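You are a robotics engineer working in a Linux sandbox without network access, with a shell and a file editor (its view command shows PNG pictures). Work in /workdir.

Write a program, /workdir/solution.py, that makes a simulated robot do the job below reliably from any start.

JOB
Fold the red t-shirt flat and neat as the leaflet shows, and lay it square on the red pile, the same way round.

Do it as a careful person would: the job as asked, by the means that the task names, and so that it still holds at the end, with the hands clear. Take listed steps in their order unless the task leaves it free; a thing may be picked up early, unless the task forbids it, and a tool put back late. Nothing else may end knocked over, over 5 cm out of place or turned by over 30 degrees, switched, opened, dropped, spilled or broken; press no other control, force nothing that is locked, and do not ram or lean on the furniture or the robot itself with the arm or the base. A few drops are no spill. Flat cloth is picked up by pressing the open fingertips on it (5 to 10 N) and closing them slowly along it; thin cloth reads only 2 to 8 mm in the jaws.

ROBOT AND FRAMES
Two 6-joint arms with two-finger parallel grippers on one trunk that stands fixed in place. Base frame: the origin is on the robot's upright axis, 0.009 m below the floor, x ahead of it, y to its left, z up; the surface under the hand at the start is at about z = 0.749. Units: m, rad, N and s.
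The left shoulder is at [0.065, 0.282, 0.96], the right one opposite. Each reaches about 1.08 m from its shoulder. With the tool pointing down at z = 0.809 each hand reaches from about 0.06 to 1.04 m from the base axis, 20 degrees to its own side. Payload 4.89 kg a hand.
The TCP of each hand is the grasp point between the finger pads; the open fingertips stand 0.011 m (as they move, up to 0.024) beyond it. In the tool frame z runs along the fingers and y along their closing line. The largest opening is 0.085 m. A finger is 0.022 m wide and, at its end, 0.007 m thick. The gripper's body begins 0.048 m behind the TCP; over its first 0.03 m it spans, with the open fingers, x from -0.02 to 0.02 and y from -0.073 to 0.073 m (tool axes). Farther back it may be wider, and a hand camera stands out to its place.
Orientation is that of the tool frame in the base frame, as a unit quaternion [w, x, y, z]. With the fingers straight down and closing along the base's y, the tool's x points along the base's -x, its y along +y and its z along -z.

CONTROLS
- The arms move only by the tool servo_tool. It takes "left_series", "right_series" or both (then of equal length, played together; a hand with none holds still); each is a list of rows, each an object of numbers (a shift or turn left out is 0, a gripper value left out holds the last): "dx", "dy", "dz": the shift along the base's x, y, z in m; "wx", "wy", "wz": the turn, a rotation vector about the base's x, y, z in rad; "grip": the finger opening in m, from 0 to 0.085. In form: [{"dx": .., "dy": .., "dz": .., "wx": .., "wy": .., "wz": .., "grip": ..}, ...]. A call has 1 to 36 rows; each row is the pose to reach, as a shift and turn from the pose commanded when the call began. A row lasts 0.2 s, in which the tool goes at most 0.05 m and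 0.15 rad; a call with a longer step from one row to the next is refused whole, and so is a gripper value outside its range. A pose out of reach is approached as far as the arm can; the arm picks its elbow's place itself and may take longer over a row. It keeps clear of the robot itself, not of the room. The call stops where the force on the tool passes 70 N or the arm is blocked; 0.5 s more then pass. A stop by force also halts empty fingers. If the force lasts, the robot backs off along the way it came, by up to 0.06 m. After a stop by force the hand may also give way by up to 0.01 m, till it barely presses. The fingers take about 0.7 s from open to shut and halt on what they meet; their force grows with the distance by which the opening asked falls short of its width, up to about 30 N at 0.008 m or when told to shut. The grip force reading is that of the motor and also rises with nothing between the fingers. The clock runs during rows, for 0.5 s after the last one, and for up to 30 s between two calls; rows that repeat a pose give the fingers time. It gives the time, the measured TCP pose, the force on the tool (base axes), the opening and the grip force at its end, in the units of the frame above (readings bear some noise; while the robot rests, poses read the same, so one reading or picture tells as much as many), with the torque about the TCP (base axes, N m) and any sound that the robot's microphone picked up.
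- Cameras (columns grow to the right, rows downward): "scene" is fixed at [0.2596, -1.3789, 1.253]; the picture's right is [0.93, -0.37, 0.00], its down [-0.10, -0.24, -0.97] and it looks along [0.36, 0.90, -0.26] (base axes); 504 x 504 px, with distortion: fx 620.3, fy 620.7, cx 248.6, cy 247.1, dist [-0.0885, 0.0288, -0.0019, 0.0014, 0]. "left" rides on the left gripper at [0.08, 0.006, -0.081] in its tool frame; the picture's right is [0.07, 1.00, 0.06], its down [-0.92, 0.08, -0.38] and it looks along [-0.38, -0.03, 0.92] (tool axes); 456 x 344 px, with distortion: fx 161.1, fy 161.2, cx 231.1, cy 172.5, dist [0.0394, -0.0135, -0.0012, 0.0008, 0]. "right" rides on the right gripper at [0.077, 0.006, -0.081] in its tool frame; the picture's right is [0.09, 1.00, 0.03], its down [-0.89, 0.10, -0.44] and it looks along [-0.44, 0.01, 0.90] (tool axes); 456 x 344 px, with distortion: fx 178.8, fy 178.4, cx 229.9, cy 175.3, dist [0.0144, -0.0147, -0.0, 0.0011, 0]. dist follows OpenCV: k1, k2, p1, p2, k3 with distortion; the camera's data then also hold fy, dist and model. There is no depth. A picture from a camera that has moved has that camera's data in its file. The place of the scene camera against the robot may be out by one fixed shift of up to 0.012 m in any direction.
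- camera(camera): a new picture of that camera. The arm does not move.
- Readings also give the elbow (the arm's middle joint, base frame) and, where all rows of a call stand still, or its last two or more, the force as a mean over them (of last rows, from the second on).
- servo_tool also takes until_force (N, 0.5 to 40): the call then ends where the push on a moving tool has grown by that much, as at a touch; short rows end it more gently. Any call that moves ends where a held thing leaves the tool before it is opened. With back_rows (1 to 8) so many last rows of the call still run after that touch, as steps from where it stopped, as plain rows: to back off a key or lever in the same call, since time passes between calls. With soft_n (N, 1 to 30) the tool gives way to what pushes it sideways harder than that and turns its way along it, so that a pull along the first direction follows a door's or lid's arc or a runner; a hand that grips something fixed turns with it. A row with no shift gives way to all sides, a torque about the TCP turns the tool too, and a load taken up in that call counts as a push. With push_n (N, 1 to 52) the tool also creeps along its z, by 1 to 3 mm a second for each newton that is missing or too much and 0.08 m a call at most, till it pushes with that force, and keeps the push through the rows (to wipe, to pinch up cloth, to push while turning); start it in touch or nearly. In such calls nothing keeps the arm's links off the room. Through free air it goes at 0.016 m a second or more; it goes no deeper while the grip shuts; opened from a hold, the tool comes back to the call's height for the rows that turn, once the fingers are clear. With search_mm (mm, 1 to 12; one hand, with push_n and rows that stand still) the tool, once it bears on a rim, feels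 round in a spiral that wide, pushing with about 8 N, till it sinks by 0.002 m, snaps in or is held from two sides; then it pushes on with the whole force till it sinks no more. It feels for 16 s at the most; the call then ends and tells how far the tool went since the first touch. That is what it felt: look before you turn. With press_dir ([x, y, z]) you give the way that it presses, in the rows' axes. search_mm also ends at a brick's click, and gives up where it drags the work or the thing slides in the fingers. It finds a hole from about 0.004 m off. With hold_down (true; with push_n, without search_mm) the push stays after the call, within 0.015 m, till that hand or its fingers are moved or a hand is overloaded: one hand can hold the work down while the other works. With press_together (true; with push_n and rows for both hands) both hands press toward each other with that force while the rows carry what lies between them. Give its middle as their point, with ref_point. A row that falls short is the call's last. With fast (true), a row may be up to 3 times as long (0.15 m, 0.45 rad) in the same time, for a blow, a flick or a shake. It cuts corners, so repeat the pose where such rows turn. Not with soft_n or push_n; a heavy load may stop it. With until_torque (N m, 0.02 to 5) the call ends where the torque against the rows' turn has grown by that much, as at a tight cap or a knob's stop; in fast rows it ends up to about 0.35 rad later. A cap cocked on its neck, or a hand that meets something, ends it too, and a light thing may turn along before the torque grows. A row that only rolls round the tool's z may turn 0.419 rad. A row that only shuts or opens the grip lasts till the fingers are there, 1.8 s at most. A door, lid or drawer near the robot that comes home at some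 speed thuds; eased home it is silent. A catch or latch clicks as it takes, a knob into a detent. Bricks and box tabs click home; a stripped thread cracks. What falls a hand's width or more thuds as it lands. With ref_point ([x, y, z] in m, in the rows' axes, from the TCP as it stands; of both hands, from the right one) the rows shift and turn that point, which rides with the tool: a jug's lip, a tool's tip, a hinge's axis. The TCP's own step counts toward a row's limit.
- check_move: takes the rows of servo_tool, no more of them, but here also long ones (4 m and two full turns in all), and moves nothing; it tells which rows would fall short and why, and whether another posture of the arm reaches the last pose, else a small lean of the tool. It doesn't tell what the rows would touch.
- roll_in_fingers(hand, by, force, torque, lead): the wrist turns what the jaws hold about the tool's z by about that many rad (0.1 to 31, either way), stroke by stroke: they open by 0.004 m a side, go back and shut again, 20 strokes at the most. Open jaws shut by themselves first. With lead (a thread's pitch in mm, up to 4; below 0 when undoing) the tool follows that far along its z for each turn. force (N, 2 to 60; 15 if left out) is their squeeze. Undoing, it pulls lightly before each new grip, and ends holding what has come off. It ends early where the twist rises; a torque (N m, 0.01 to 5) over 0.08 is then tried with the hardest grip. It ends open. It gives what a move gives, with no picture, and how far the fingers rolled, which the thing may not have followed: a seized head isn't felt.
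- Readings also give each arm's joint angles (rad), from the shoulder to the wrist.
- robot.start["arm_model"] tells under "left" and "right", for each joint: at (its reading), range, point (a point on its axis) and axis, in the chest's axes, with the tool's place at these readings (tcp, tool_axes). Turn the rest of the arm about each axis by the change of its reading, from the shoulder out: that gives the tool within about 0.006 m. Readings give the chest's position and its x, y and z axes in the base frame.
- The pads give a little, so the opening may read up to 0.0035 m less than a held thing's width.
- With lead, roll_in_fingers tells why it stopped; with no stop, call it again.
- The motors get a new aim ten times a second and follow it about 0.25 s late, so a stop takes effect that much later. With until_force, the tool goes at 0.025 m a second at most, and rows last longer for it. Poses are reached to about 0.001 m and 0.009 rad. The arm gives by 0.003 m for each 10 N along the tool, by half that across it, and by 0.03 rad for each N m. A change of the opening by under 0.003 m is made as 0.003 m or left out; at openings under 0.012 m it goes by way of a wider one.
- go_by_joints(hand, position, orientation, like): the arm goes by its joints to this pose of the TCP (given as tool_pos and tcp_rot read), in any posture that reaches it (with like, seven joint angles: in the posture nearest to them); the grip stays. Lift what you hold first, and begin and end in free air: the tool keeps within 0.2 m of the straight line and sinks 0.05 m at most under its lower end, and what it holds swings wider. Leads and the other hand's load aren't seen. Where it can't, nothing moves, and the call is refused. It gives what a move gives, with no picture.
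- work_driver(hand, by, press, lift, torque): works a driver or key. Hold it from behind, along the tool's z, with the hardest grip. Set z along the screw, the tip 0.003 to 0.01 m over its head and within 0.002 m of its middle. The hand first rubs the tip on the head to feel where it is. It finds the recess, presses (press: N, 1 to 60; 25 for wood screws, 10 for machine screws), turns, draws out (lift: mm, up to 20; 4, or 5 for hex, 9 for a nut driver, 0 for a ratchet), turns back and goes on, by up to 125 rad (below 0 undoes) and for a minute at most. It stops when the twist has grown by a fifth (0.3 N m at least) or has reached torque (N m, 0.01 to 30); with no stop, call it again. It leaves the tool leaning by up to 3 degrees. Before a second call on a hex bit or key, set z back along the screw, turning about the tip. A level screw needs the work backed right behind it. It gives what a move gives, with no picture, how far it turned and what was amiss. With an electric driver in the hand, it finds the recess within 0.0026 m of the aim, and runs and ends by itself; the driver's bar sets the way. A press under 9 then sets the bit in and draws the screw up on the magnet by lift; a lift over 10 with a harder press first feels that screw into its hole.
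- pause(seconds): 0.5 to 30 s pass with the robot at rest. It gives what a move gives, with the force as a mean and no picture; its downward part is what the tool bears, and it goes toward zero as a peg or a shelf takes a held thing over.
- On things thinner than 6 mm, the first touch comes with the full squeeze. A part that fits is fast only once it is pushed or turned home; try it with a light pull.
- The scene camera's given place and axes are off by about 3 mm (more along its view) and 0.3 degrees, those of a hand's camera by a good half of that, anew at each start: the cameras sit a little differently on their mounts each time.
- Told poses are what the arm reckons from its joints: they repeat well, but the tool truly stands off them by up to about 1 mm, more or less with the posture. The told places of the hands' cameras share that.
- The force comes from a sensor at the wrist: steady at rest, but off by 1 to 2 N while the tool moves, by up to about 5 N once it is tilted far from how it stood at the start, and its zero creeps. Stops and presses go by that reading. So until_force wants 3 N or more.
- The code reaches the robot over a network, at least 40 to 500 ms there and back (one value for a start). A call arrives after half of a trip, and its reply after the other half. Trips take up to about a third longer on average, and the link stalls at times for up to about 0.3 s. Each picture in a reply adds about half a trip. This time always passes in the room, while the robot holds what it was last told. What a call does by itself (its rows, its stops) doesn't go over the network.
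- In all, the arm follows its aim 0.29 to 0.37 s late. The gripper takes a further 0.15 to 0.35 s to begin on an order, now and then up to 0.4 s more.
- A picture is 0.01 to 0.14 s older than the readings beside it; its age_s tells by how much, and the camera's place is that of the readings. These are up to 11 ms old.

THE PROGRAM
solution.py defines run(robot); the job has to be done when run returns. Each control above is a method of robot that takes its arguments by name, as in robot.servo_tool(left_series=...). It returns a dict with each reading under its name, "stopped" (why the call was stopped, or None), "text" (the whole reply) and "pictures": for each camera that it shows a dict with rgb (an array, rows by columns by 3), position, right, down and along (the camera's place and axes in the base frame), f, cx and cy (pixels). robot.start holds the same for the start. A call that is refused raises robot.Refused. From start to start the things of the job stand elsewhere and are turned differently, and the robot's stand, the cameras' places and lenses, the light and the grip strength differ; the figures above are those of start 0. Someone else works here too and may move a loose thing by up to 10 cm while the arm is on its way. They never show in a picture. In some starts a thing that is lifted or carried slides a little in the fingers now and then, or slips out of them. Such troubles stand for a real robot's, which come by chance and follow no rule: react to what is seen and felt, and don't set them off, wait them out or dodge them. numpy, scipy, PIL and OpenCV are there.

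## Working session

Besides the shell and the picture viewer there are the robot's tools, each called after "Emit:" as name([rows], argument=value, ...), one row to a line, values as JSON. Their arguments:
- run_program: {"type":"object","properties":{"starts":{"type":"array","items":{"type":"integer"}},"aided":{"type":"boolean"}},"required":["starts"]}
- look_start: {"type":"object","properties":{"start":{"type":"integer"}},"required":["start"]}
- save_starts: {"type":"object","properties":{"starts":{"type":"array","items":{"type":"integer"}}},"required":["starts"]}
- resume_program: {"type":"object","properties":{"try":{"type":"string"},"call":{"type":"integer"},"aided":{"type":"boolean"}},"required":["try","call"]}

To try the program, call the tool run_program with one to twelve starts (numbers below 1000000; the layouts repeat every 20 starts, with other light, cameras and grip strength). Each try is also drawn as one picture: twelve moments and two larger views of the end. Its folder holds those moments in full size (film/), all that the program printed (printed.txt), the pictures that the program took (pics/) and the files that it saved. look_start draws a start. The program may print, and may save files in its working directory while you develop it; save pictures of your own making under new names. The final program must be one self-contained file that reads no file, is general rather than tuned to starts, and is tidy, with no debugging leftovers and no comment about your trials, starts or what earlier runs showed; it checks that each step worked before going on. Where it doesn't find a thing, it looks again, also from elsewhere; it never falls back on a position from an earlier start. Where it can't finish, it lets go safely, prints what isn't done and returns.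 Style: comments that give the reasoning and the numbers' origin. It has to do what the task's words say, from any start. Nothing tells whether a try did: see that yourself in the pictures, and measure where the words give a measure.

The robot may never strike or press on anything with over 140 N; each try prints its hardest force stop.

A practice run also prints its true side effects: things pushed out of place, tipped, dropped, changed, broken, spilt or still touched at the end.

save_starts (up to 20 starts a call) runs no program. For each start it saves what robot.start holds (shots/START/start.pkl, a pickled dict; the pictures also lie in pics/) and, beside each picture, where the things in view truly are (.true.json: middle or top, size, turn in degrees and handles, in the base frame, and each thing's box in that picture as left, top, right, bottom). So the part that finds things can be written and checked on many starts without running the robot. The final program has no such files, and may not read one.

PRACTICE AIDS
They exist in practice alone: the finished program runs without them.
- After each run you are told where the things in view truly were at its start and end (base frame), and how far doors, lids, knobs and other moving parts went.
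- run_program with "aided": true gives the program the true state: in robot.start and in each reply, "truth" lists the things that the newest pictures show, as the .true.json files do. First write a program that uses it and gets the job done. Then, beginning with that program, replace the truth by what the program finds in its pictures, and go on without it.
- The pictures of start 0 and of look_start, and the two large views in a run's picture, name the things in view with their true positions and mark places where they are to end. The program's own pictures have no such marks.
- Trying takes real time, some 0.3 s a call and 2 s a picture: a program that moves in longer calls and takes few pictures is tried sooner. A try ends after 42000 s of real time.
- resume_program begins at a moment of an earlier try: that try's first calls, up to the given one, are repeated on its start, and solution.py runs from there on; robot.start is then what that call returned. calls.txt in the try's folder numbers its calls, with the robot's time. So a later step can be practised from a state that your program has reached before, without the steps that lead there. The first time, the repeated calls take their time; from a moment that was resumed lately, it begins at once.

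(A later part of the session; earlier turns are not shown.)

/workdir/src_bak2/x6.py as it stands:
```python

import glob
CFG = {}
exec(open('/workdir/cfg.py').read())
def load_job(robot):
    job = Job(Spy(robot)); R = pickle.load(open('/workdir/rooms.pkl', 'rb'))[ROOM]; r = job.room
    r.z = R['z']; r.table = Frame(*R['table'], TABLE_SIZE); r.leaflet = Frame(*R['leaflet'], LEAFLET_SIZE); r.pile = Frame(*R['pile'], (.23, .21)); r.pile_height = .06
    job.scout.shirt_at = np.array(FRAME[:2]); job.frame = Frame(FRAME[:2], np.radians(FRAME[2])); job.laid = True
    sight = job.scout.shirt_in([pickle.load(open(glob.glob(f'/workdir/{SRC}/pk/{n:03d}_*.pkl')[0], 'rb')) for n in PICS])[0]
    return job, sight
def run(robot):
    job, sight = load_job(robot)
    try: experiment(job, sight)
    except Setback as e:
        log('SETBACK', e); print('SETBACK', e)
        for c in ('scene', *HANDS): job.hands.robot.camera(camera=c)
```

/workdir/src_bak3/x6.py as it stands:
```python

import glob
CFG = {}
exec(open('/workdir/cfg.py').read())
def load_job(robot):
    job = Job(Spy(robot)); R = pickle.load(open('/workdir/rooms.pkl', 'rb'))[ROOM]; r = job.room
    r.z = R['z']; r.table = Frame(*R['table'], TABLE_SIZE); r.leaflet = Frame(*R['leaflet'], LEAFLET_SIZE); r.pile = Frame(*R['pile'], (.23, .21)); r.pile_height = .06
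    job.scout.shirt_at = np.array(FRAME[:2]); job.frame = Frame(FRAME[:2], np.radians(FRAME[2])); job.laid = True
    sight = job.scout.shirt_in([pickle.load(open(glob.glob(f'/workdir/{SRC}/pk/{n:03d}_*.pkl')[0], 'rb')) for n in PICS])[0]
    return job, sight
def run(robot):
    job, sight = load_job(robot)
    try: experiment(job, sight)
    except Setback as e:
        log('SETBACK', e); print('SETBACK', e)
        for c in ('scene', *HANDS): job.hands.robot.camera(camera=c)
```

```bash
cd /workdir && sed -n 232,266p src/c_arms.py; cat off.py ed.py lg.sh mockall.sh; cat mock.py | head -220; ls runs | tail -30
```

```text
        """For tracks (..., stage, 6): poses (..., stage, lean, 6), their balls and their costs."""
        arm = self.arms[hand]
        tracks = np.array(tracks, float)
        yaw = np.unwrap(tracks[..., 3], axis=-1)
        out = tracks[..., :2] - arm.base[:2]
        wound = yaw - np.arctan2(out[..., 1], out[..., 0]) - 0.2 * arm.side
        middle = (wound.max(-1, keepdims=True) + wound.min(-1, keepdims=True)) / 2
        tracks[..., 3] = yaw + wrap(middle) - middle
        longest = LONGEST_LEAN * out / np.linalg.norm(out, axis=-1, keepdims=True) - tracks[..., 4:]
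        leans = np.concatenate([np.broadcast_to(FREE_LEANS, tracks.shape[:-1] + FREE_LEANS.shape),
                                STRETCHES[:, None] * longest[..., None, :]], -2)
        level = np.resize(LEVEL_LEANS, leans.shape[-2])[:, None]
        weight, on_table = np.ones((tracks.shape[-2], 1)), np.ones(leans.shape[:-1])
        for stage in pressed:
            leans[..., stage, :, :] = level * np.moveaxis(heading(tracks[..., stage, 3]), 0, -1)[..., None, :]
            weight[stage] = 8
            on_table[..., stage, :] = -4 * self.room.table.outside(tracks[..., stage, None, :])
        poses = np.repeat(tracks[..., None, :], leans.shape[-2], -2)
        poses[..., 4:] += leans
        balls, over, spare = arm.shape(poses)
        gap = np.minimum.reduce([self.room.gap(balls), spare, -4 * over, on_table])
        return poses, balls, tightness(gap) + weight * (leans ** 2).sum(-1)

    def at_arms_length(self, tracks):
        """Which of many sets of tracks (set, track, stage, 6) stay within the arms' full length."""
        near = {hand: np.linalg.norm(tracks[..., :3] - arm.base, axis=-1).max(-1) < FULL_LENGTH
                for hand, arm in self.arms.items()}
        return np.any([np.all([near[hand][:, k] for k, hand in enumerate(order)], 0)
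                       for order in itertools.permutations(HANDS, tracks.shape[1])], 0)

    def ways(self, hand, tracks, turns=(0,), pressed=(0,), turning=turned, held=False):
        """For each way to turn a hand: its least cost, that of the turn itself, and its choices."""
        for turn, half in itertools.product(turns, (0,) if held else (0, np.pi)):
            poses, balls, costs = self.choices(hand, turned(turning(tracks, turn), half), pressed)
            yield 3 * turn ** 2 + costs.min(-1).sum(-1), 3 * turn ** 2, poses, balls, costs
"""offline Job on saved pictures"""
import os,sys,pickle,glob
sys.path.insert(0,'/workdir'); import tools
exec(''.join(open(f'/workdir/src/{n}.py').read() for n in ('a_head','b_vision','c_arms','d_shirt','e_scout','f_moves','g_job')))
np.set_printoptions(precision=3,suppress=True,linewidth=200); log=print
L=lambda f:pickle.load(open(f,'rb'))
class R0: start=L('/workdir/shots/2/start.pkl'); Refused=KeyError
def job_of(run,st):
    job=Job(R0); d=f'/workdir/runs/{run}_start{st}'; r=job.room
    R=L(d+'/room.pkl') if os.path.exists(d+'/room.pkl') else L('/workdir/rooms.pkl')[int(st)]
    r.z=R['z']; r.table=Frame(*R['table'],TABLE_SIZE); r.leaflet=Frame(*R['leaflet'],LEAFLET_SIZE); r.pile=Frame(*R['pile'],(.23,.21)); r.pile_height=R.get('pile_height',.06); job.dir=d
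    return job
def sight_of(job,k):
    S=L(f'{job.dir}/pk/{k:03d}.sight'); job.scout.shirt_at=S[1].mean(0); job.truth=S[3]; job.pics=[]
    for n in range(k,0,-2):
        f=glob.glob(f'{job.dir}/pk/{n:03d}_*.pkl')
        if not f or len(job.pics)>=3 and not len(job.scout.shirt_in(job.pics)[1]): break
        job.pics.append(L(f[0]))
    return job.scout.shirt_in(job.pics)[0]
def all_sights(pattern):
    for f in sorted(glob.glob(pattern)):
        run,st=f.split('/')[1].split('_start'); job=job_of(run,st); k=int(os.path.basename(f)[:3]); yield f'{run}/{st}:{k}',job,sight_of(job,k)
def job_room(i):
    job=Job(R0); R=L('/workdir/rooms.pkl')[i]; r=job.room; r.z=R['z']; r.table=Frame(*R['table'],TABLE_SIZE); r.leaflet=Frame(*R['leaflet'],LEAFLET_SIZE); r.pile=Frame(*R['pile'],(.226,.206)); r.pile_height=.06; job.heap=R['heap']; return job
def pose_of(run,st,n):
    """tool pose from a saved camera record"""
    import json
    f=glob.glob(f'/workdir/runs/{run}_start{st}/pk/{n:03d}_*.pkl')[0]; p=L(f); h='left' if 'left' in f else 'right'
    S=L(f'/workdir/shots/{st}/start.pkl') if os.path.exists(f'/workdir/shots/{st}') else R0.start
    ax=lambda p:np.array([p['right'],p['down'],p['along']]).T; Rt=Rotation.from_quat(np.roll(S[h+'_tcp_rot'],-1)).as_matrix(); D=ax(p)@ax(S['pictures'][h]).T
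    pose=pose_from(np.array(p['position'])-D@(np.array(S['pictures'][h]['position'])-S[h+'_tool_pos']),Rotation.from_matrix(D@Rt).as_matrix()); return h,pose
def pairs(job,P,n=4):
    a,b=(job.hands.arms[h].shape(P[h])[0] for h in HANDS); d=np.linalg.norm(a[:,None]-b,axis=-1); g=d-NEAREST
    return [(int(i),int(j),round(float(g[i,j]),3),round(float(d[i,j]),3)) for i,j in zip(*np.unravel_index(np.argsort(g,axis=None)[:n],g.shape))]
def at_tcp(pose,tcp): return np.r_[np.array(tcp)+TCP_TO_TIP*rotation_of(pose)[:,2],pose[3:]]
def stuck_poses(run,st):
    import json
    d=f'/workdir/runs/{run}_start{st}/pics/'; S=L(f'/workdir/shots/{st}/start.pkl') if os.path.exists(f'/workdir/shots/{st}') else R0.start; out=[]
    for f in sorted(glob.glob(d+'*_scene.json')):
        n=int(os.path.basename(f)[:3]); P={}
        for h,k in zip(HANDS,(n-2,n-1)):
            g=d+f'{k:03d}_{h}.json'
            if not os.path.exists(g): break
            p=json.load(open(g)); p=p.get('camera_data',p)
            ax=lambda p:np.array([p['right'],p['down'],p['along']]).T; Rt=Rotation.from_quat(np.roll(S[h+'_tcp_rot'],-1)).as_matrix(); D=ax(p)@ax(S['pictures'][h]).T
            P[h]=pose_from(np.array(p['position'])-D@(np.array(S['pictures'][h]['position'])-S[h+'_tool_pos']),Rotation.from_matrix(D@Rt).as_matrix())
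        else: out.append(P)
    return out
def sub(f,a,b,n=1):
    f='/workdir/src/'+f+'.py'; s=open(f).read(); assert a in s,(f,a); assert n==0 or s.count(a)==n,(f,a,s.count(a)); open(f,'w').write(s.replace(a,b))
def between(f,a,b,new):
    f='/workdir/src/'+f+'.py'; s=open(f).read(); i=s.index(a); j=s.index(b,i+1) if b else len(s); open(f,'w').write(s[:i]+new+s[j:])
#!/bin/bash
# compact log: lg.sh run start
grep -v '^still\| press \| feel \|truth' runs/$1_start$2/log.txt | sed -E 's/ F\[[^]]*\]//g; s/ g[0-9.]+//g; s/ t=[0-9.]+//' | cut -c1-${3:-170}
export OMP_NUM_THREADS=1 OPENBLAS_NUM_THREADS=1; cd /workdir
echo "$@" | xargs -n1 -P2 sh -c 'timeout 500 python3 mock.py $0 > mk/$0.out 2>&1'
for i in "$@"; do tail -3 mk/$i.out | cut -c1-200; echo '   ' $(grep '>>' mk/m_start$i/log.txt | cut -d' ' -f2 | cut -c1-9) $(grep -m1 '^fit' mk/m_start$i/log.txt|cut -c18-); grep -h 'Trying\|Not done' mk/m_start$i/log.txt | sort | uniq -c | head -3|cut -c1-150; done
"""kinematic stand-in for the robot: python3 mock.py ROOM [START]"""
import sys,os,pickle,time
i=int(sys.argv[1]); st=sys.argv[2] if len(sys.argv)>2 else str(i)
R=pickle.load(open('/workdir/rooms.pkl','rb'))[i]; S0=pickle.load(open('/workdir/shots/2/start.pkl','rb'))
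d=f'/workdir/mk/m_start{st}'; os.system(f'rm -rf {d}'); os.makedirs(d); os.chdir(d)
exec(compile(open('/workdir/solution.py').read(),'/workdir/solution.py','exec'))
SEEN=set()
def pf(p,R,y):
    q=pose_from(p,R); q[3]=y+wrap(q[3]-y); return q
def warn(*a):
    f=sys._getframe(2); n=[]
    while f: n.append(f.f_code.co_name); f=f.f_back
    k=(a[0],*[x for x in n if x not in('servo_tool','play','follow','g')][:3])
    if k not in SEEN: SEEN.add(k); builtins.print(*a,*k[1:])
class Mock:
    class Refused(Exception): pass
    def __init__(s):
        s.start=S0; s.p={h:np.array(S0[h+'_tool_pos']) for h in HANDS}; s.R={h:Rotation.from_quat(np.roll(S0[h+'_tcp_rot'],-1)).as_matrix() for h in HANDS}
        s.w={h:.085 for h in HANDS}; s.f={h:0 for h in HANDS}; s.t=0; s.awake=0; s.hold={}; s.arms={h:Arm(h,S0) for h in HANDS}; s.yaw={h:0 for h in HANDS}
        g=lattice(np.arange(-.3,.3,.003),np.arange(-.3,.3,.003)).reshape(-1,2); poly=OUTLINE[::4].astype('f4')
        s.M=g[[cv2.pointPolygonTest(poly,tuple(q),False)>0 for q in g]]
        v=TOP-s.M[:,0]; s.pr=(v>.103)&(np.abs(s.M[:,1])<(0.2-v)*.44)|(np.abs(v-.235)<.014)&(np.abs(s.M[:,1])<.063); s.up=np.ones(len(s.M),bool); s.lay=np.zeros(len(s.M))
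        s.X=Frame(R['heap'][0],R['heap'][1]-np.pi/2).world(s.M*[.3,.42]); s.heap=True; s.up[:]=False
        s.table=Frame(*R['table'],TABLE_SIZE); s.pile=Frame(*R['pile'],(.228,.205)); s.z=R['z']
    def tip(s,h): return s.p[h]+.024*s.R[h][:,2]
    def floor(s,h):
        t=s.tip(h); Rm=np.abs(s.R[h][2]); b=s.z+.06*(s.pile.outside(t)<-.02); on=np.linalg.norm(s.X-t[:2],axis=1).min()<.02
        return b+max(.006*on-Rm[1]*s.w[h]/2,Rm[1]*(s.w[h]/2+.007))+.011*Rm[0]-tip_rise(s.w[h])
    def reply(s,stopped=None):
        r={'time':round(s.t,1),'stopped':stopped,'text':''}
        for h in HANDS: r.update({h+'_tool_pos':s.p[h].round(4).tolist(),h+'_tcp_rot':np.roll(Rotation.from_matrix(s.R[h]).as_quat(),1).tolist(),h+'_ft_force':[0,0,s.f[h]],h+'_torque':[0,0,0],h+'_width':.0065 if h in s.hold else round(s.w[h],4),h+'_finger_force':20})
        return r
    def servo_tool(s,left_series=None,right_series=None,fast=False,until_force=None,push_n=None,**k):
        ser={h:x for h,x in (('left',left_series),('right',right_series)) if x}; p0=dict(s.p); R0=dict(s.R); n=len(next(iter(ser.values()))); assert n<=36
        t0={h:s.tip(h) for h in ser}; stop=None; T=s.t
        for j in range(n):
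            s.t+=.2
            for h,rows in ser.items():
                r=rows[j]; p=p0[h]+[r.get(c,0) for c in('dx','dy','dz')]; Rm=Rotation.from_rotvec([r.get(c,0) for c in('wx','wy','wz')]).as_matrix()@R0[h]
                m=3 if fast else 1
                if np.linalg.norm(p-s.p[h])>.05*m+.01*bool(push_n) or Rotation.from_matrix(Rm@s.R[h].T).magnitude()>.15*m: raise s.Refused(f'row {j} too long {np.linalg.norm(p-s.p[h])} {Rotation.from_matrix(Rm@s.R[h].T).magnitude()}')
                s.p[h],s.R[h]=p,Rm; s.w[h]=r.get('grip',s.w[h]); assert 0<=s.w[h]<=.085
                if s.tip(h)[2]<s.z+.02 and -.02<s.pile.outside(s.tip(h))<.015:
                    l=s.pile.local(s.tip(h)); ax=np.abs(l).argmax(); mv=-np.sign(l[ax])*s.pile.axes[ax]*(.015-s.pile.outside(s.tip(h))); s.pile.centre+=mv; s.X+=mv
                pen=s.floor(h)-s.tip(h)[2]; s.f[h]=0
                if push_n and s.w[h]>.06 and np.linalg.norm((s.tip(h)-t0[h])[:2])>.005: pen=0
                if push_n or pen>0:
                    s.f[h]=7; s.p[h]=p+[0,0,pen]
                    if until_force: stop='as much as was asked'
                    elif pen>.004 and not push_n: warn('  !! pressed',h,round(pen,3))
            P={h:pf(s.p[h],s.R[h],s.yaw[h]) for h in HANDS}; s.yaw={h:P[h][3] for h in HANDS}; sh={h:s.arms[h].shape(P[h]) for h in HANDS}
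            for h in ser:
                if sh[h][1]>.008 or sh[h][2]<-.04: warn('  !! reach',h,j,P[h].round(2),sh[h][1].round(3),sh[h][2].round(3))
            if gap_between(sh['left'][0],sh['right'][0])<-.01: warn('  !! arms',j,gap_between(sh['left'][0],sh['right'][0]).round(3))
            for h in ser:
                dist=np.linalg.norm(s.X-s.tip(h)[:2],axis=1)
                if s.w[h]<.002 and h not in s.hold and s.f[h] and dist.min()<.01: s.hold[h]=None; s.top=0; s.trail=[]
                if h in s.hold and push_n: s.hold[h]=(s.tip(h)[:2],P[h][3])
            if s.hold:
                mid=np.mean([s.tip(h) for h in s.hold],0); s.top=max(s.top,mid[2]-s.z); s.trail.append(mid)
                if until_force and len(s.hold)==2 and np.linalg.norm(s.tip('left')-s.tip('right'))>.46: stop='as much as was asked'
                if all(s.w[h]>.01 for h in s.hold): s.release()
            if stop: break
        s.t+=.7
        if push_n and all(s.w[h]>.06 for h in ser):
            a=np.mean([t0[h] for h in ser],0)[:2]; b=np.mean([s.tip(h) for h in ser],0)[:2]; h=list(ser)[0]
            if s.pile.outside(a)<0: s.pile.centre+=b-a
            else: s.X=Frame(b,wrap(s.yaw[h]-pf(p0[h],R0[h],0)[3])).world(s.X-a)
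        if s.hold or push_n or (not until_force and min(min(s.tip(h)[2],t0[h][2]) for h in ser)<s.z+.04): s.awake+=s.t-T
        return s.reply(stop)
    def release(s):
        A=np.array([v[0] for v in s.hold.values()]); B=np.array([s.tip(h)[:2] for h in s.hold]); tr=np.array(s.trail); a,b=A.mean(0),B.mean(0)
        if s.top>.3:
            back=unit(tr[np.flatnonzero(tr[:,2]>s.z+.2)[-1],:2]-b)
            if s.pile.outside(b)<0:
                u=unit(s.X.mean(0)-a); s.X=Frame(b,angle_of(back)).world(Frame(a,angle_of(u)).local(s.X)*[1,-1]); s.up=~s.up; s.lay=-s.lay
            elif s.heap:
                l=unit(s.tip('left')[:2]-s.tip('right')[:2]); v=TOP-.16-s.M[:,0]; s.X=b+np.abs(v)[:,None]*back+s.M[:,1:]*l*.95
                s.up=(v<0)^(left_of(back)@l<0); s.lay=s.up*1.; s.heap=False
            else:
                l0=unit(A[0]-A[1]); u=left_of(l0); u*=np.sign((s.X.mean(0)-a)@u); l1=unit(B[0]-B[1]); k=np.linalg.norm(s.X-A[0],axis=1).argmin()
                s.up[:]=s.up[k]^((left_of(u)@l0)*(left_of(back)@l1)<0); s.lay[:]=0
                s.X=b+(s.M[:,:1]+TOP-.025)*back+s.M[:,1:]*np.sign(s.M[k,1])*l1
        elif s.top<.035: s.X=s.X+b-a
        else:
            u=unit(b-a); e=(s.X-(a+b)/2)@u; m=e<0; s.X[m]-=2*e[m,None]*u; s.up[m]=~s.up[m]; s.lay[m]=2*s.lay.max()+1-s.lay[m]
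        s.hold={}
    def camera(s,camera):
        s.t+=.3
        h=camera if camera in HANDS else 'left'; p=dict(S0['pictures'][h]); R0=Rotation.from_quat(np.roll(S0[h+'_tcp_rot'],-1)).as_matrix(); D=s.R[h]@R0.T
        p['position']=s.p[h]+D@(np.array(p['position'])-S0[h+'_tool_pos']); p['dist']=[0]*5; p['fy']=p['f']
        for k in('right','down','along'): p[k]=D@p[k]
        u,v=np.meshgrid(np.arange(456),np.arange(344)); ray=((u-p['cx'])/p['f'])[...,None]*p['right']+((v-p['cy'])/p['f'])[...,None]*p['down']+p['along']
        hit=lambda z:(p['position']+ray*((z-p['position'][2])/np.minimum(ray[...,2:],-1e-3)))[...,:2]
        im=np.full((344,456,3),130,'u1'); q=hit(s.z+.055); im[s.pile.outside(q)<0]=(170,50,50); l=s.pile.local(q); vv=.114-l[...,0]; im[(vv>.103)&(np.abs(l[...,1])<(.2-vv)*.44)]=(230,200,80)
        tex=np.zeros((600,600),'u1'); o=np.argsort(s.lay,kind='stable'); c=np.rint((s.X[o]+[0,1.2])/.004).astype(int); tex[c[:,1],c[:,0]]=1+((s.pr&s.up)*(1+(TOP-s.M[:,0]>.21)))[o]
        q=((hit(s.z+(.07 if s.pile.outside(s.X.mean(0))<0 else .004))+[0,1.2])/.004).astype('f4'); t=cv2.remap(cv2.medianBlur(tex,3),q,None,cv2.INTER_NEAREST); im[t==1]=(170,50,50); im[t==2]=(230,200,80); im[t==3]=(230,225,225)
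        p['rgb']=im; return dict(s.reply(),pictures={camera:p})
def survey(self):
    r=self.room; r.z=R['z']; r.table=Frame(*R['table'],TABLE_SIZE); r.leaflet=Frame(*R['leaflet'],LEAFLET_SIZE); r.pile=Frame(*R['pile'],(.23,.21)); r.pile_height=.06; self.shirt_at=np.array(R['heap'][0]); self.measure_pile()
Scout.survey=survey
REC=[]
_play=Hands.play
def play(self,rows,grip=None,**o):
    r=_play(self,rows,grip,**o); REC.append((sys._getframe(1).f_code.co_name+'/'+sys._getframe(2).f_code.co_name,{h:(np.array([self.pose[h]]) if 'until_force' in o else v) for h,v in rows.items()},self.width('right'))); return r
Hands.play=play
m=Mock(); t0=time.time(); print=log
run(m); builtins.print('room',i,'sim',round(m.t),'awake',round(m.awake),'cpu',round(time.time()-t0),'on pile',m.pile.local(m.X).min(0).round(3),m.pile.local(m.X).max(0).round(3))
pickle.dump(REC,open('rec.pkl','wb'))
030_start28
031_start28
032_start28
033_start28
034_start400
034_start401
034_start402
034_start406
034_start410
034_start411
034_start412
034_start413
034_start415
034_start416
034_start417
034_start419
038_start419
039_start416
040_start11
040_start18
040_start201
040_start207
040_start227
040_start247
040_start28
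040_start38
040_start39
040_start415
040_start419
040_start7
```

```bash
cd /workdir && cp -r src src_bak6 && ./lg.sh 040 39 200 | tail -60 | head -50; echo; ls runs/040_start39; grep -n -i "short\|clear\|block" runs/040_start39/calls.txt | head -10 | cut -c1-600
```

```text
#116 [1563 +1.9] let_go l:[0.531 -0.356 0.875] w0.0441 r:[0.874 -0.236 1.028] w0.0443 row 2 (left hand): the arm was blocked (arm near the other arm);
PRINT Trying again: stopped in row 2 (left hand): the arm was blocked (arm near the other arm); the commanded pose is now the measured one
>> put_down cpu=109
#120 [1567 +1.9] let_go l:[0.531 -0.356 0.875] w0.0441 r:[0.874 -0.236 1.028] w0.0443 row 2 (left hand): the arm was blocked (arm near the other arm);
PRINT Trying again: stopped in row 2 (left hand): the arm was blocked (arm near the other arm); the commanded pose is now the measured one
>> put_down cpu=109
#124 [1573 +1.9] let_go l:[0.531 -0.356 0.875] w0.0441 r:[0.874 -0.236 1.028] w0.0443 row 2 (left hand): the arm was blocked (arm near the other arm);
PRINT Trying again: stopped in row 2 (left hand): the arm was blocked (arm near the other arm); the commanded pose is now the measured one
>> put_down cpu=109
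#128 [1577 +1.9] let_go l:[0.531 -0.356 0.875] w0.0441 r:[0.874 -0.236 1.028] w0.0443 row 2 (left hand): the arm was blocked (arm near the other arm);
PRINT Trying again: stopped in row 2 (left hand): the arm was blocked (arm near the other arm); the commanded pose is now the measured one
>> put_down cpu=109
#132 [1580 +1.9] let_go l:[0.531 -0.356 0.875] w0.0441 r:[0.874 -0.236 1.028] w0.0443 row 2 (left hand): the arm was blocked (arm near the other arm);
PRINT Trying again: stopped in row 2 (left hand): the arm was blocked (arm near the other arm); the commanded pose is now the measured one
>> put_down cpu=109
#136 [1584 +1.9] let_go l:[0.531 -0.356 0.875] w0.0441 r:[0.874 -0.236 1.028] w0.0443 row 2 (left hand): the arm was blocked (arm near the other arm);
PRINT Trying again: stopped in row 2 (left hand): the arm was blocked (arm near the other arm); the commanded pose is now the measured one
>> put_down cpu=109
#140 [1588 +1.9] let_go l:[0.531 -0.356 0.875] w0.0441 r:[0.874 -0.236 1.028] w0.0443 row 2 (left hand): the arm was blocked (arm near the other arm);
PRINT Trying again: stopped in row 2 (left hand): the arm was blocked (arm near the other arm); the commanded pose is now the measured one
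>> put_down cpu=109
#144 [1591 +1.9] let_go l:[0.531 -0.356 0.875] w0.0441 r:[0.874 -0.236 1.028] w0.0443 row 2 (left hand): the arm was blocked (arm near the other arm);
PRINT Trying again: stopped in row 2 (left hand): the arm was blocked (arm near the other arm); the commanded pose is now the measured one
>> put_down cpu=109
#148 [1595 +1.9] let_go l:[0.531 -0.356 0.875] w0.0441 r:[0.874 -0.236 1.028] w0.0443 row 2 (left hand): the arm was blocked (arm near the other arm);
PRINT Trying again: stopped in row 2 (left hand): the arm was blocked (arm near the other arm); the commanded pose is now the measured one
>> put_down cpu=109
#152 [1599 +1.9] let_go l:[0.531 -0.356 0.875] w0.0441 r:[0.874 -0.236 1.028] w0.0443 row 2 (left hand): the arm was blocked (arm near the other arm);
PRINT Not done: laying down what was held (stopped in row 2 (left hand): the arm was blocked (arm near the other arm); the commanded pose is now the measured one).
PRINT Trying again: a hand fell short by 0.760 m
>> put_down cpu=109
#157 [1604 +1.9] let_go l:[0.531 -0.356 0.875] w0.0853 r:[0.874 -0.236 1.028] w0.0848 row 2 (left hand): the arm was blocked (arm near the other arm);
PRINT Trying again: stopped in row 2 (left hand): the arm was blocked (arm near the other arm); the commanded pose is now the measured one
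>> put_down cpu=109
#161 [1607 +1.9] let_go l:[0.531 -0.356 0.875] w0.0853 r:[0.874 -0.236 1.028] w0.0848 row 2 (left hand): the arm was blocked (arm near the other arm);
PRINT Trying again: stopped in row 2 (left hand): the arm was blocked (arm near the other arm); the commanded pose is now the measured one
>> put_down cpu=109
#165 [1611 +1.9] let_go l:[0.531 -0.356 0.875] w0.0853 r:[0.874 -0.236 1.028] w0.0848 row 2 (left hand): the arm was blocked (arm near the other arm);
PRINT Trying again: stopped in row 2 (left hand): the arm was blocked (arm near the other arm); the commanded pose is now the measured one
>> put_down cpu=109
#169 [1614 +1.9] let_go l:[0.531 -0.356 0.875] w0.0853 r:[0.874 -0.236 1.028] w0.0848 row 2 (left hand): the arm was blocked (arm near the other arm);
PRINT Trying again: stopped in row 2 (left hand): the arm was blocked (arm near the other arm); the commanded pose is now the measured one
>> put_down cpu=109
#173 [1617 +1.9] let_go l:[0.531 -0.356 0.875] w0.0853 r:[0.874 -0.236 1.028] w0.0848 row 2 (left hand): the arm was blocked (arm near the other arm);
PRINT Trying again: stopped in row 2 (left hand): the arm was blocked (arm near the other arm); the commanded pose is now the measured one
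>> put_down cpu=109
#177 [1621 +1.9] let_go l:[0.531 -0.356 0.875] w0.0853 r:[0.874 -0.236 1.028] w0.0848 row 2 (left hand): the arm was blocked (arm near the other arm);
PRINT Trying again: stopped in row 2 (left hand): the arm was blocked (arm near the other arm); the commanded pose is now the measured one
>> put_down cpu=109
#181 [1624 +1.9] let_go l:[0.531 -0.356 0.875] w0.0853 r:[0.874 -0.236 1.028] w0.0848 row 2 (left hand): the arm was blocked (arm near the other arm);

calls.txt
film
film.png
log.txt
pics
pk
printed.txt
room.pkl
solution.py
```

```bash
cd /workdir && ./lg.sh 040 7 200 | grep -n "PRINT\|>>" | head -50; echo; ./lg.sh 040 419 200 | tail -42 | head -30
```

```text
3:>> shake_out cpu=9
10:>> lay_by_hem cpu=17
19:>> fold_side cpu=27
26:>> fold_side cpu=29
32:>> fold_hem cpu=30
33:>> bring_within_reach cpu=30
34:PRINT Trying again: a hand fell short by 0.069 m
35:>> put_down cpu=38
39:>> fold_hem cpu=39
40:>> bring_within_reach cpu=39
41:PRINT Trying again: a hand fell short by 0.066 m
42:>> put_down cpu=46
46:>> fold_hem cpu=47
47:>> bring_within_reach cpu=47
48:PRINT Trying again: a hand fell short by 0.066 m
49:>> put_down cpu=55
53:>> fold_hem cpu=56
54:>> bring_within_reach cpu=56
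55:PRINT Trying again: a hand fell short by 0.068 m
56:>> put_down cpu=64
60:>> fold_hem cpu=65
61:>> bring_within_reach cpu=65
62:PRINT Trying again: a hand fell short by 0.067 m
63:>> put_down cpu=73
67:>> shake_out cpu=74
68:>> fetch cpu=74
69:>> bring_within_reach cpu=74
75:>> fold_hem cpu=76
76:>> bring_within_reach cpu=76
82:>> fold_hem cpu=85
88:>> put_on_pile cpu=86
90:>> bring_within_reach cpu=97
96:>> put_on_pile cpu=122
106:PRINT On the pile: the print is 6 mm off, the cloth juts out by 4 mm.
107:PRINT The shirt lies folded on the pile.
108:>> push_home cpu=135
112:>> push_home cpu=135
116:>> push_home cpu=136

#173 [2592 +2.1] let_go l:[0.723 0.273 0.933] w0.0296 r:[0.762 0.133 1.072] w0.0296 row 4 (left hand): the arm was blocked (forearm on something out
PRINT Trying again: stopped in row 4 (left hand): the arm was blocked (forearm on something outside); the commanded pose is now the measured one
>> put_down cpu=36
#177 [2596 +3.0] let_go l:[0.721 0.262 0.934] w0.0296 r:[0.758 0.132 1.076] w0.0296 row 4 (left hand): the arm was blocked; the commanded pose is no
PRINT Trying again: stopped in row 4 (left hand): the arm was blocked; the commanded pose is now the measured one
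>> put_down cpu=36
#181 [2600 +2.1] let_go l:[0.722 0.273 0.94] w0.0296 r:[0.75 0.129 1.09] w0.0296 row 4 (left hand): the arm was blocked (forearm on something out
PRINT Trying again: stopped in row 4 (left hand): the arm was blocked (forearm on something outside); the commanded pose is now the measured one
>> put_down cpu=36
#185 [2604 +2.9] let_go l:[0.719 0.262 0.941] w0.0296 r:[0.746 0.129 1.095] w0.0296 row 4 (left hand): the arm was blocked (forearm on something out
PRINT Not done: laying down what was held (stopped in row 4 (left hand): the arm was blocked (forearm on something outside); the commanded pose is now the measured one).
PRINT Trying again: no clear way for the hands
>> put_down cpu=36
#189 [2608 +2.5] let_go l:[0.72 0.273 0.947] w0.0296 r:[0.738 0.126 1.108] w0.0296 row 4 (left hand): the arm was blocked (forearm on something out
PRINT Trying again: stopped in row 4 (left hand): the arm was blocked (forearm on something outside); the commanded pose is now the measured one
>> put_down cpu=36
#193 [2612 +2.1] let_go l:[0.718 0.273 0.949] w0.0296 r:[0.734 0.124 1.115] w0.0296 row 4 (left hand): the arm was blocked (forearm on something out
PRINT Trying again: stopped in row 4 (left hand): the arm was blocked (forearm on something outside); the commanded pose is now the measured one
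>> put_down cpu=36
#197 [2615 +2.1] let_go l:[0.716 0.273 0.95] w0.0296 r:[0.73 0.123 1.119] w0.0296 row 4 (left hand): the arm was blocked (forearm on something out
PRINT Trying again: stopped in row 4 (left hand): the arm was blocked (forearm on something outside); the commanded pose is now the measured one
>> put_down cpu=36
#201 [2619 +2.1] let_go l:[0.714 0.272 0.95] w0.0296 r:[0.726 0.122 1.125] w0.0296 row 3 (left hand): the arm was blocked (forearm on something out
PRINT Trying again: stopped in row 3 (left hand): the arm was blocked (forearm on something outside); the commanded pose is now the measured one
>> put_down cpu=36
#205 [2623 +2.2] let_go l:[0.713 0.273 0.951] w0.0296 r:[0.722 0.12 1.131] w0.0296 row 4 (left hand): the arm was blocked (forearm on something out
PRINT Trying again: stopped in row 4 (left hand): the arm was blocked (forearm on something outside); the commanded pose is now the measured one
>> put_down cpu=36
#209 [2626 +2.1] let_go l:[0.71 0.273 0.951] w0.0296 r:[0.718 0.12 1.137] w0.0296 row 4 (left hand): the arm was blocked; the commanded pose is no
PRINT Trying again: stopped in row 4 (left hand): the arm was blocked; the commanded pose is now the measured one
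```

```bash
cd /workdir && grep -v truth runs/040_start39/log.txt | sed -E 's/ F\[[^]]*\]//g; s/ g[0-9.]+//g' | sed -n 28,60p | cut -c1-200; sed -n 60,100p runs/040_start39/calls.txt | cut -c1-220; cat src/x6.py; cat cfg.py; cat queue.txt
```

```text
#61 [1323 t=192.1 +3.0] pinch l:[0.822 0.082 0.759] w0.0032 r:[0.48 0.101 0.758] w0.0036 
#62 [1433 t=195.3 +3.2] fold l:[0.832 -0.031 0.771] w0.0032 r:[0.515 -0.157 0.768] w0.0036 
#63 [1497 t=198.6 +3.3] let_go l:[0.824 -0.044 0.893] w0.03 r:[0.52 -0.183 0.886] w0.0304 
sight 69 [ 0.644 -0.142] 0.1282
fit [0.486 0.367] 0.05 [ 0.648 -0.17 ] 190.0
fit [0.486 0.367] 0.02 [ 0.636 -0.103] 190.9
>> fold_side cpu=107
#73 [1523 t=223.7 +2.4] press l:[0.547 -0.358 0.785] w0.0441 r:[0.877 -0.219 0.806] w0.0443 
PRINT Trying again: a hand fell short by 0.048 m
>> put_down cpu=108
#77 [1527 t=227.0 +3.3] let_go l:[0.54 -0.359 0.834] w0.0441 r:[0.877 -0.222 0.889] w0.0443 
PRINT Trying again: a hand fell short by 0.076 m
>> put_down cpu=108
#81 [1531 t=229.4 +2.4] let_go l:[0.534 -0.358 0.864] w0.0441 r:[0.876 -0.226 0.935] w0.0443 
PRINT Trying again: a hand fell short by 0.098 m
>> put_down cpu=108
#85 [1535 t=231.7 +2.3] let_go l:[0.532 -0.357 0.869] w0.0441 r:[0.876 -0.229 0.957] w0.0443 
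PRINT Trying again: a hand fell short by 0.123 m
>> put_down cpu=108
#89 [1538 t=233.8 +2.1] let_go l:[0.532 -0.358 0.872] w0.0441 r:[0.875 -0.23 0.979] w0.0443 
PRINT Trying again: a hand fell short by 0.126 m
>> put_down cpu=108
#93 [1542 t=235.9 +2.1] let_go l:[0.531 -0.356 0.874] w0.0441 r:[0.875 -0.232 0.994] w0.0443 
PRINT Trying again: a hand fell short by 0.127 m
>> put_down cpu=108
#97 [1546 t=238.0 +2.1] let_go l:[0.531 -0.356 0.875] w0.0441 r:[0.874 -0.234 1.017] w0.0443 
PRINT Trying again: a hand fell short by 0.128 m
>> put_down cpu=108
#101 [1550 t=239.9 +1.9] let_go l:[0.531 -0.356 0.875] w0.0441 r:[0.874 -0.234 1.017] w0.0443 row 2 (left hand): the arm was blocked (arm near the other arm);
PRINT Trying again: stopped in row 2 (left hand): the arm was blocked (arm near the other arm); the commanded pose is now the measured one
>> put_down cpu=108
#105 [1553 t=242.0 +2.1] let_go l:[0.531 -0.356 0.875] w0.0441 r:[0.874 -0.236 1.028] w0.0443 
PRINT Trying again: a hand fell short by 0.129 m
60 189.1 s servo_tool
61 192.1 s servo_tool
62 195.3 s servo_tool
63 198.6 s servo_tool
64 203.2 s servo_tool
65 203.4 s camera
66 207.5 s servo_tool
67 207.7 s camera
68 212.4 s servo_tool
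69 212.6 s camera
70 221.3 s servo_tool
71 221.5 s camera
72 221.8 s camera
73 223.7 s servo_tool
74 223.9 s camera
75 224.2 s camera
76 224.5 s camera
77 227.0 s servo_tool
78 227.2 s camera
79 227.6 s camera
80 227.9 s camera
81 229.4 s servo_tool
82 229.6 s camera
83 229.9 s camera
84 230.2 s camera
85 231.7 s servo_tool
86 231.8 s camera
87 232.2 s camera
88 232.4 s camera
89 233.8 s servo_tool
90 233.9 s camera
91 234.2 s camera
92 234.6 s camera
93 235.9 s servo_tool
94 236.1 s camera
95 236.4 s camera
96 236.7 s camera
97 238.0 s servo_tool
98 238.2 s camera
99 238.5 s camera
100 238.8 s camera

import glob
_q = open('/workdir/queue.txt').read().split('\n')
V = eval('dict(' + _q[0] + ')')
if 'DRY' not in os.environ: open('/workdir/queue.txt', 'w').write('\n'.join(_q[1:]))
PILE = None
exec(open('/workdir/cfg.py').read())
def load_job(robot):
    job = Job(Spy(robot)); R = pickle.load(open(f'/workdir/{SRC}/room.pkl', 'rb')); r = job.room
    r.z = R['z']; r.table = Frame(*R['table'], TABLE_SIZE); r.leaflet = Frame(*R['leaflet'], LEAFLET_SIZE); r.pile = Frame(*((PILE[:2], np.radians(PILE[2])) if PILE else R['pile']), (.228, .208)); r.pile_height = R['pile_height']
    job.scout.shirt_at = np.array(FRAME[:2]); job.shirt.frame = Frame(FRAME[:2], np.radians(FRAME[2])); job.shirt.laid_by = 'hem'; job.shirt.hem_lays = 1
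    P = lambda n: pickle.load(open(glob.glob(f'/workdir/{SRC}/pk/{n:03d}_*.pkl')[0], 'rb'))
    n = int([l for l in open(f'/workdir/{SRC}/log.txt') if l.startswith('pile')][0].split()[1])
    job.scout.pile_print = find_pile(P(n), r.z + r.pile_height - .005, R['pile'][0])[1]
    return job, job.scout.shirt_in([P(n) for n in PICS])[0]
def run(robot):
    robot.start['pictures'] = {h: robot.camera(camera=h)['pictures'][h] for h in HANDS}
    job, sight = load_job(robot); log('VARIANT', V)
    try: experiment(job, sight)
    except (Setback, GiveUp) as e:
        log('SETBACK', e); print('SETBACK', e)
        for c in ('scene', *HANDS): job.hands.robot.camera(camera=c)
SRC='runs/034_start416'; PICS=(95,97,99); FRAME=(0.64,0.0,186)
exec(open('/workdir/cfg_lib.py').read())
def pile_tracks(pile, z, span=CREASE_SPAN):
    hang = TOP - CREASE_HELD; d=V.get('drag',0)*.001
    stages = ((hang - 0.11, hang + 0.03, 0), (hang + 0.01+d, hang + 0.018, 0), (hang / 2 + 0.005+d*V.get('mid',1), hang / 2 + 0.014, 0.3),
              (0.025+d*V.get('late',1), 0.04, 0.85), (0, 0.02, 1))
    return [[pose_at(pile.world((CREASE_HELD - FOLDED_SIZE[0] / 2 + along, side * span / 2)), z + height,
                     -pile.axes[0], share * 0.5 * LET_GO_LEAN * pile.axes[0]) for along, height, share in stages]
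            for side in (-1, 1)]
def experiment(job, sight):
    hands=job.hands; job.folder.recognise(sight); plan=job.stacker.transfer_plan(sight); builtins.print(V)
    if 'DRY' in os.environ: return
    job.scout.still_there=lambda *a:True
    job.fingers.pinch(sight, plan, 4, CREASE_OPENING); probe(job,'pinch')
    hands.follow(stages_of(plan,1,3)); probe(job,'hang')
    hands.follow(stages_of(plan,3,8)); probe(job,'over')
    hands.follow(stages_of(plan,8,9),.035); probe(job,'half')
    hands.follow(stages_of(plan,9),[.035,.02]); probe(job,'down')
    job.fingers.let_go(plan); report(job)
```

```bash
cd /workdir && grep -v truth runs/040_start419/log.txt | sed -E 's/ F\[[^]]*\]//g; s/ g[0-9.]+//g' | sed -n 28,66p | cut -c1-200; cat runs/040_start419/printed.txt | tail -5
```

```text
#59 [1023 t=153.9 +2.5] press l:[0.675 -0.264 0.776] w0.0439 r:[0.996 -0.264 0.776] w0.0445 
#60 [1061 t=155.3 +1.4] press l:[0.675 -0.265 0.772] w0.0449 r:[0.996 -0.264 0.775] w0.0449 
#61 [1178 t=158.9 +3.6] pinch l:[0.682 -0.246 0.776] w0.0044 r:[0.998 -0.243 0.777] w0.0029 
#62 [1304 t=162.6 +3.7] fold l:[0.701 -0.067 0.784] w0.004 r:[1.002 -0.13 0.784] w0.0029 
#63 [1374 t=165.0 +2.4] let_go l:[0.702 -0.042 0.9] w0.03 r:[0.981 -0.123 0.903] w0.03 
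sight 69 [ 0.861 -0.04 ] 0.102
fit [0.486 0.367] 0.008 [ 0.806 -0.076] 174.4
fit [0.486 0.367] 0.04 [ 0.813 -0.002] 175.1
fit [0.486 0.207] 0.077 [ 0.807 -0.075] 174.5
>> fold_side cpu=26
#73 [1410 t=187.7 +2.5] press l:[1.027 0.074 0.777] w0.0439 r:[0.715 0.143 0.775] w0.0439 
#74 [1454 t=189.1 +1.4] press l:[1.026 0.073 0.774] w0.0449 r:[0.716 0.143 0.772] w0.0449 
#75 [1574 t=192.4 +3.3] pinch l:[1.024 0.052 0.776] w0.0029 r:[0.718 0.123 0.776] w0.0036 
#76 [1720 t=196.3 +3.9] fold l:[1.005 -0.045 0.779] w0.0029 r:[0.699 -0.071 0.785] w0.0032 
#77 [1793 t=198.8 +2.5] let_go l:[0.972 -0.035 0.887] w0.03 r:[0.697 -0.096 0.901] w0.0304 
sight 83 [ 0.854 -0.077] 0.0726
fit [0.486 0.207] 0.009 [ 0.804 -0.075] 178.3
>> fold_hem cpu=28
>> bring_within_reach cpu=28
#87 [1850 t=225.8 +2.5] press l:[0.691 -0.032 0.773] w0.0852 r:[0.925 -0.119 0.774] w0.0852 
#88 [1890 t=227.3 +1.5] press l:[0.691 -0.032 0.768] w0.0852 r:[0.925 -0.119 0.768] w0.0852 
#89 [1936 t=228.8 +1.5] press l:[0.69 -0.032 0.765] w0.0852 r:[0.925 -0.119 0.765] w0.0855 
#90 [1997 t=230.7 +1.9] press l:[0.69 -0.032 0.764] w0.0852 r:[0.925 -0.119 0.765] w0.0855 
#91 [2134 t=234.8 +4.1] slide l:[0.864 0.074 0.764] w0.0855 r:[0.754 -0.154 0.762] w0.0864 
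#92 [2166 t=236.1 +1.3] slide l:[0.865 0.074 0.841] w0.0852 r:[0.753 -0.154 0.839] w0.0852 
slide [ 0.804 -0.075] 178.0 [ 0.81  -0.035] 82.0
sight 98 [ 0.81  -0.036] 0.0939
fit [0.486 0.207] 0.02 [ 0.812 -0.04 ] 83.7
>> fold_hem cpu=34
#102 [2200 t=261.0 +2.4] press l:[0.714 -0.275 0.781] w0.0439 r:[0.854 -0.286 0.78] w0.0445 
#103 [2233 t=262.5 +1.5] press l:[0.714 -0.276 0.776] w0.0445 r:[0.854 -0.287 0.776] w0.0452 
#104 [2319 t=265.5 +3.0] pinch l:[0.715 -0.254 0.778] w0.0032 r:[0.857 -0.265 0.777] w0.0029 
#105 [2482 t=270.8 +5.3] fold l:[0.772 0.212 0.788] w0.0029 r:[0.888 0.173 0.796] w0.0029 
#106 [2532 t=273.1 +2.3] let_go l:[0.77 0.251 0.891] w0.0296 r:[0.864 0.165 0.914] w0.0296 
PRINT Trying again: no clear way for the hands
>> put_down cpu=35
#110 [2537 t=275.6 +2.5] let_go l:[0.768 0.278 0.908] w0.0296 r:[0.847 0.159 0.944] w0.0296 row 5 (left hand): the arm was blocked (forearm on something out
PRINT Trying again: stopped in row 5 (left hand): the arm was blocked (forearm on something outside); the commanded pose is now the measured one
>> put_down cpu=35
hand): the arm was blocked; the commanded pose is now the measured one
earm on something outside); the commanded pose is now the measured one
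earm on something outside); the commanded pose is now the measured one
hand): the arm was blocked; the commanded pose is now the measured one
rm on something outside); the commanded pose is now the measured one).
```

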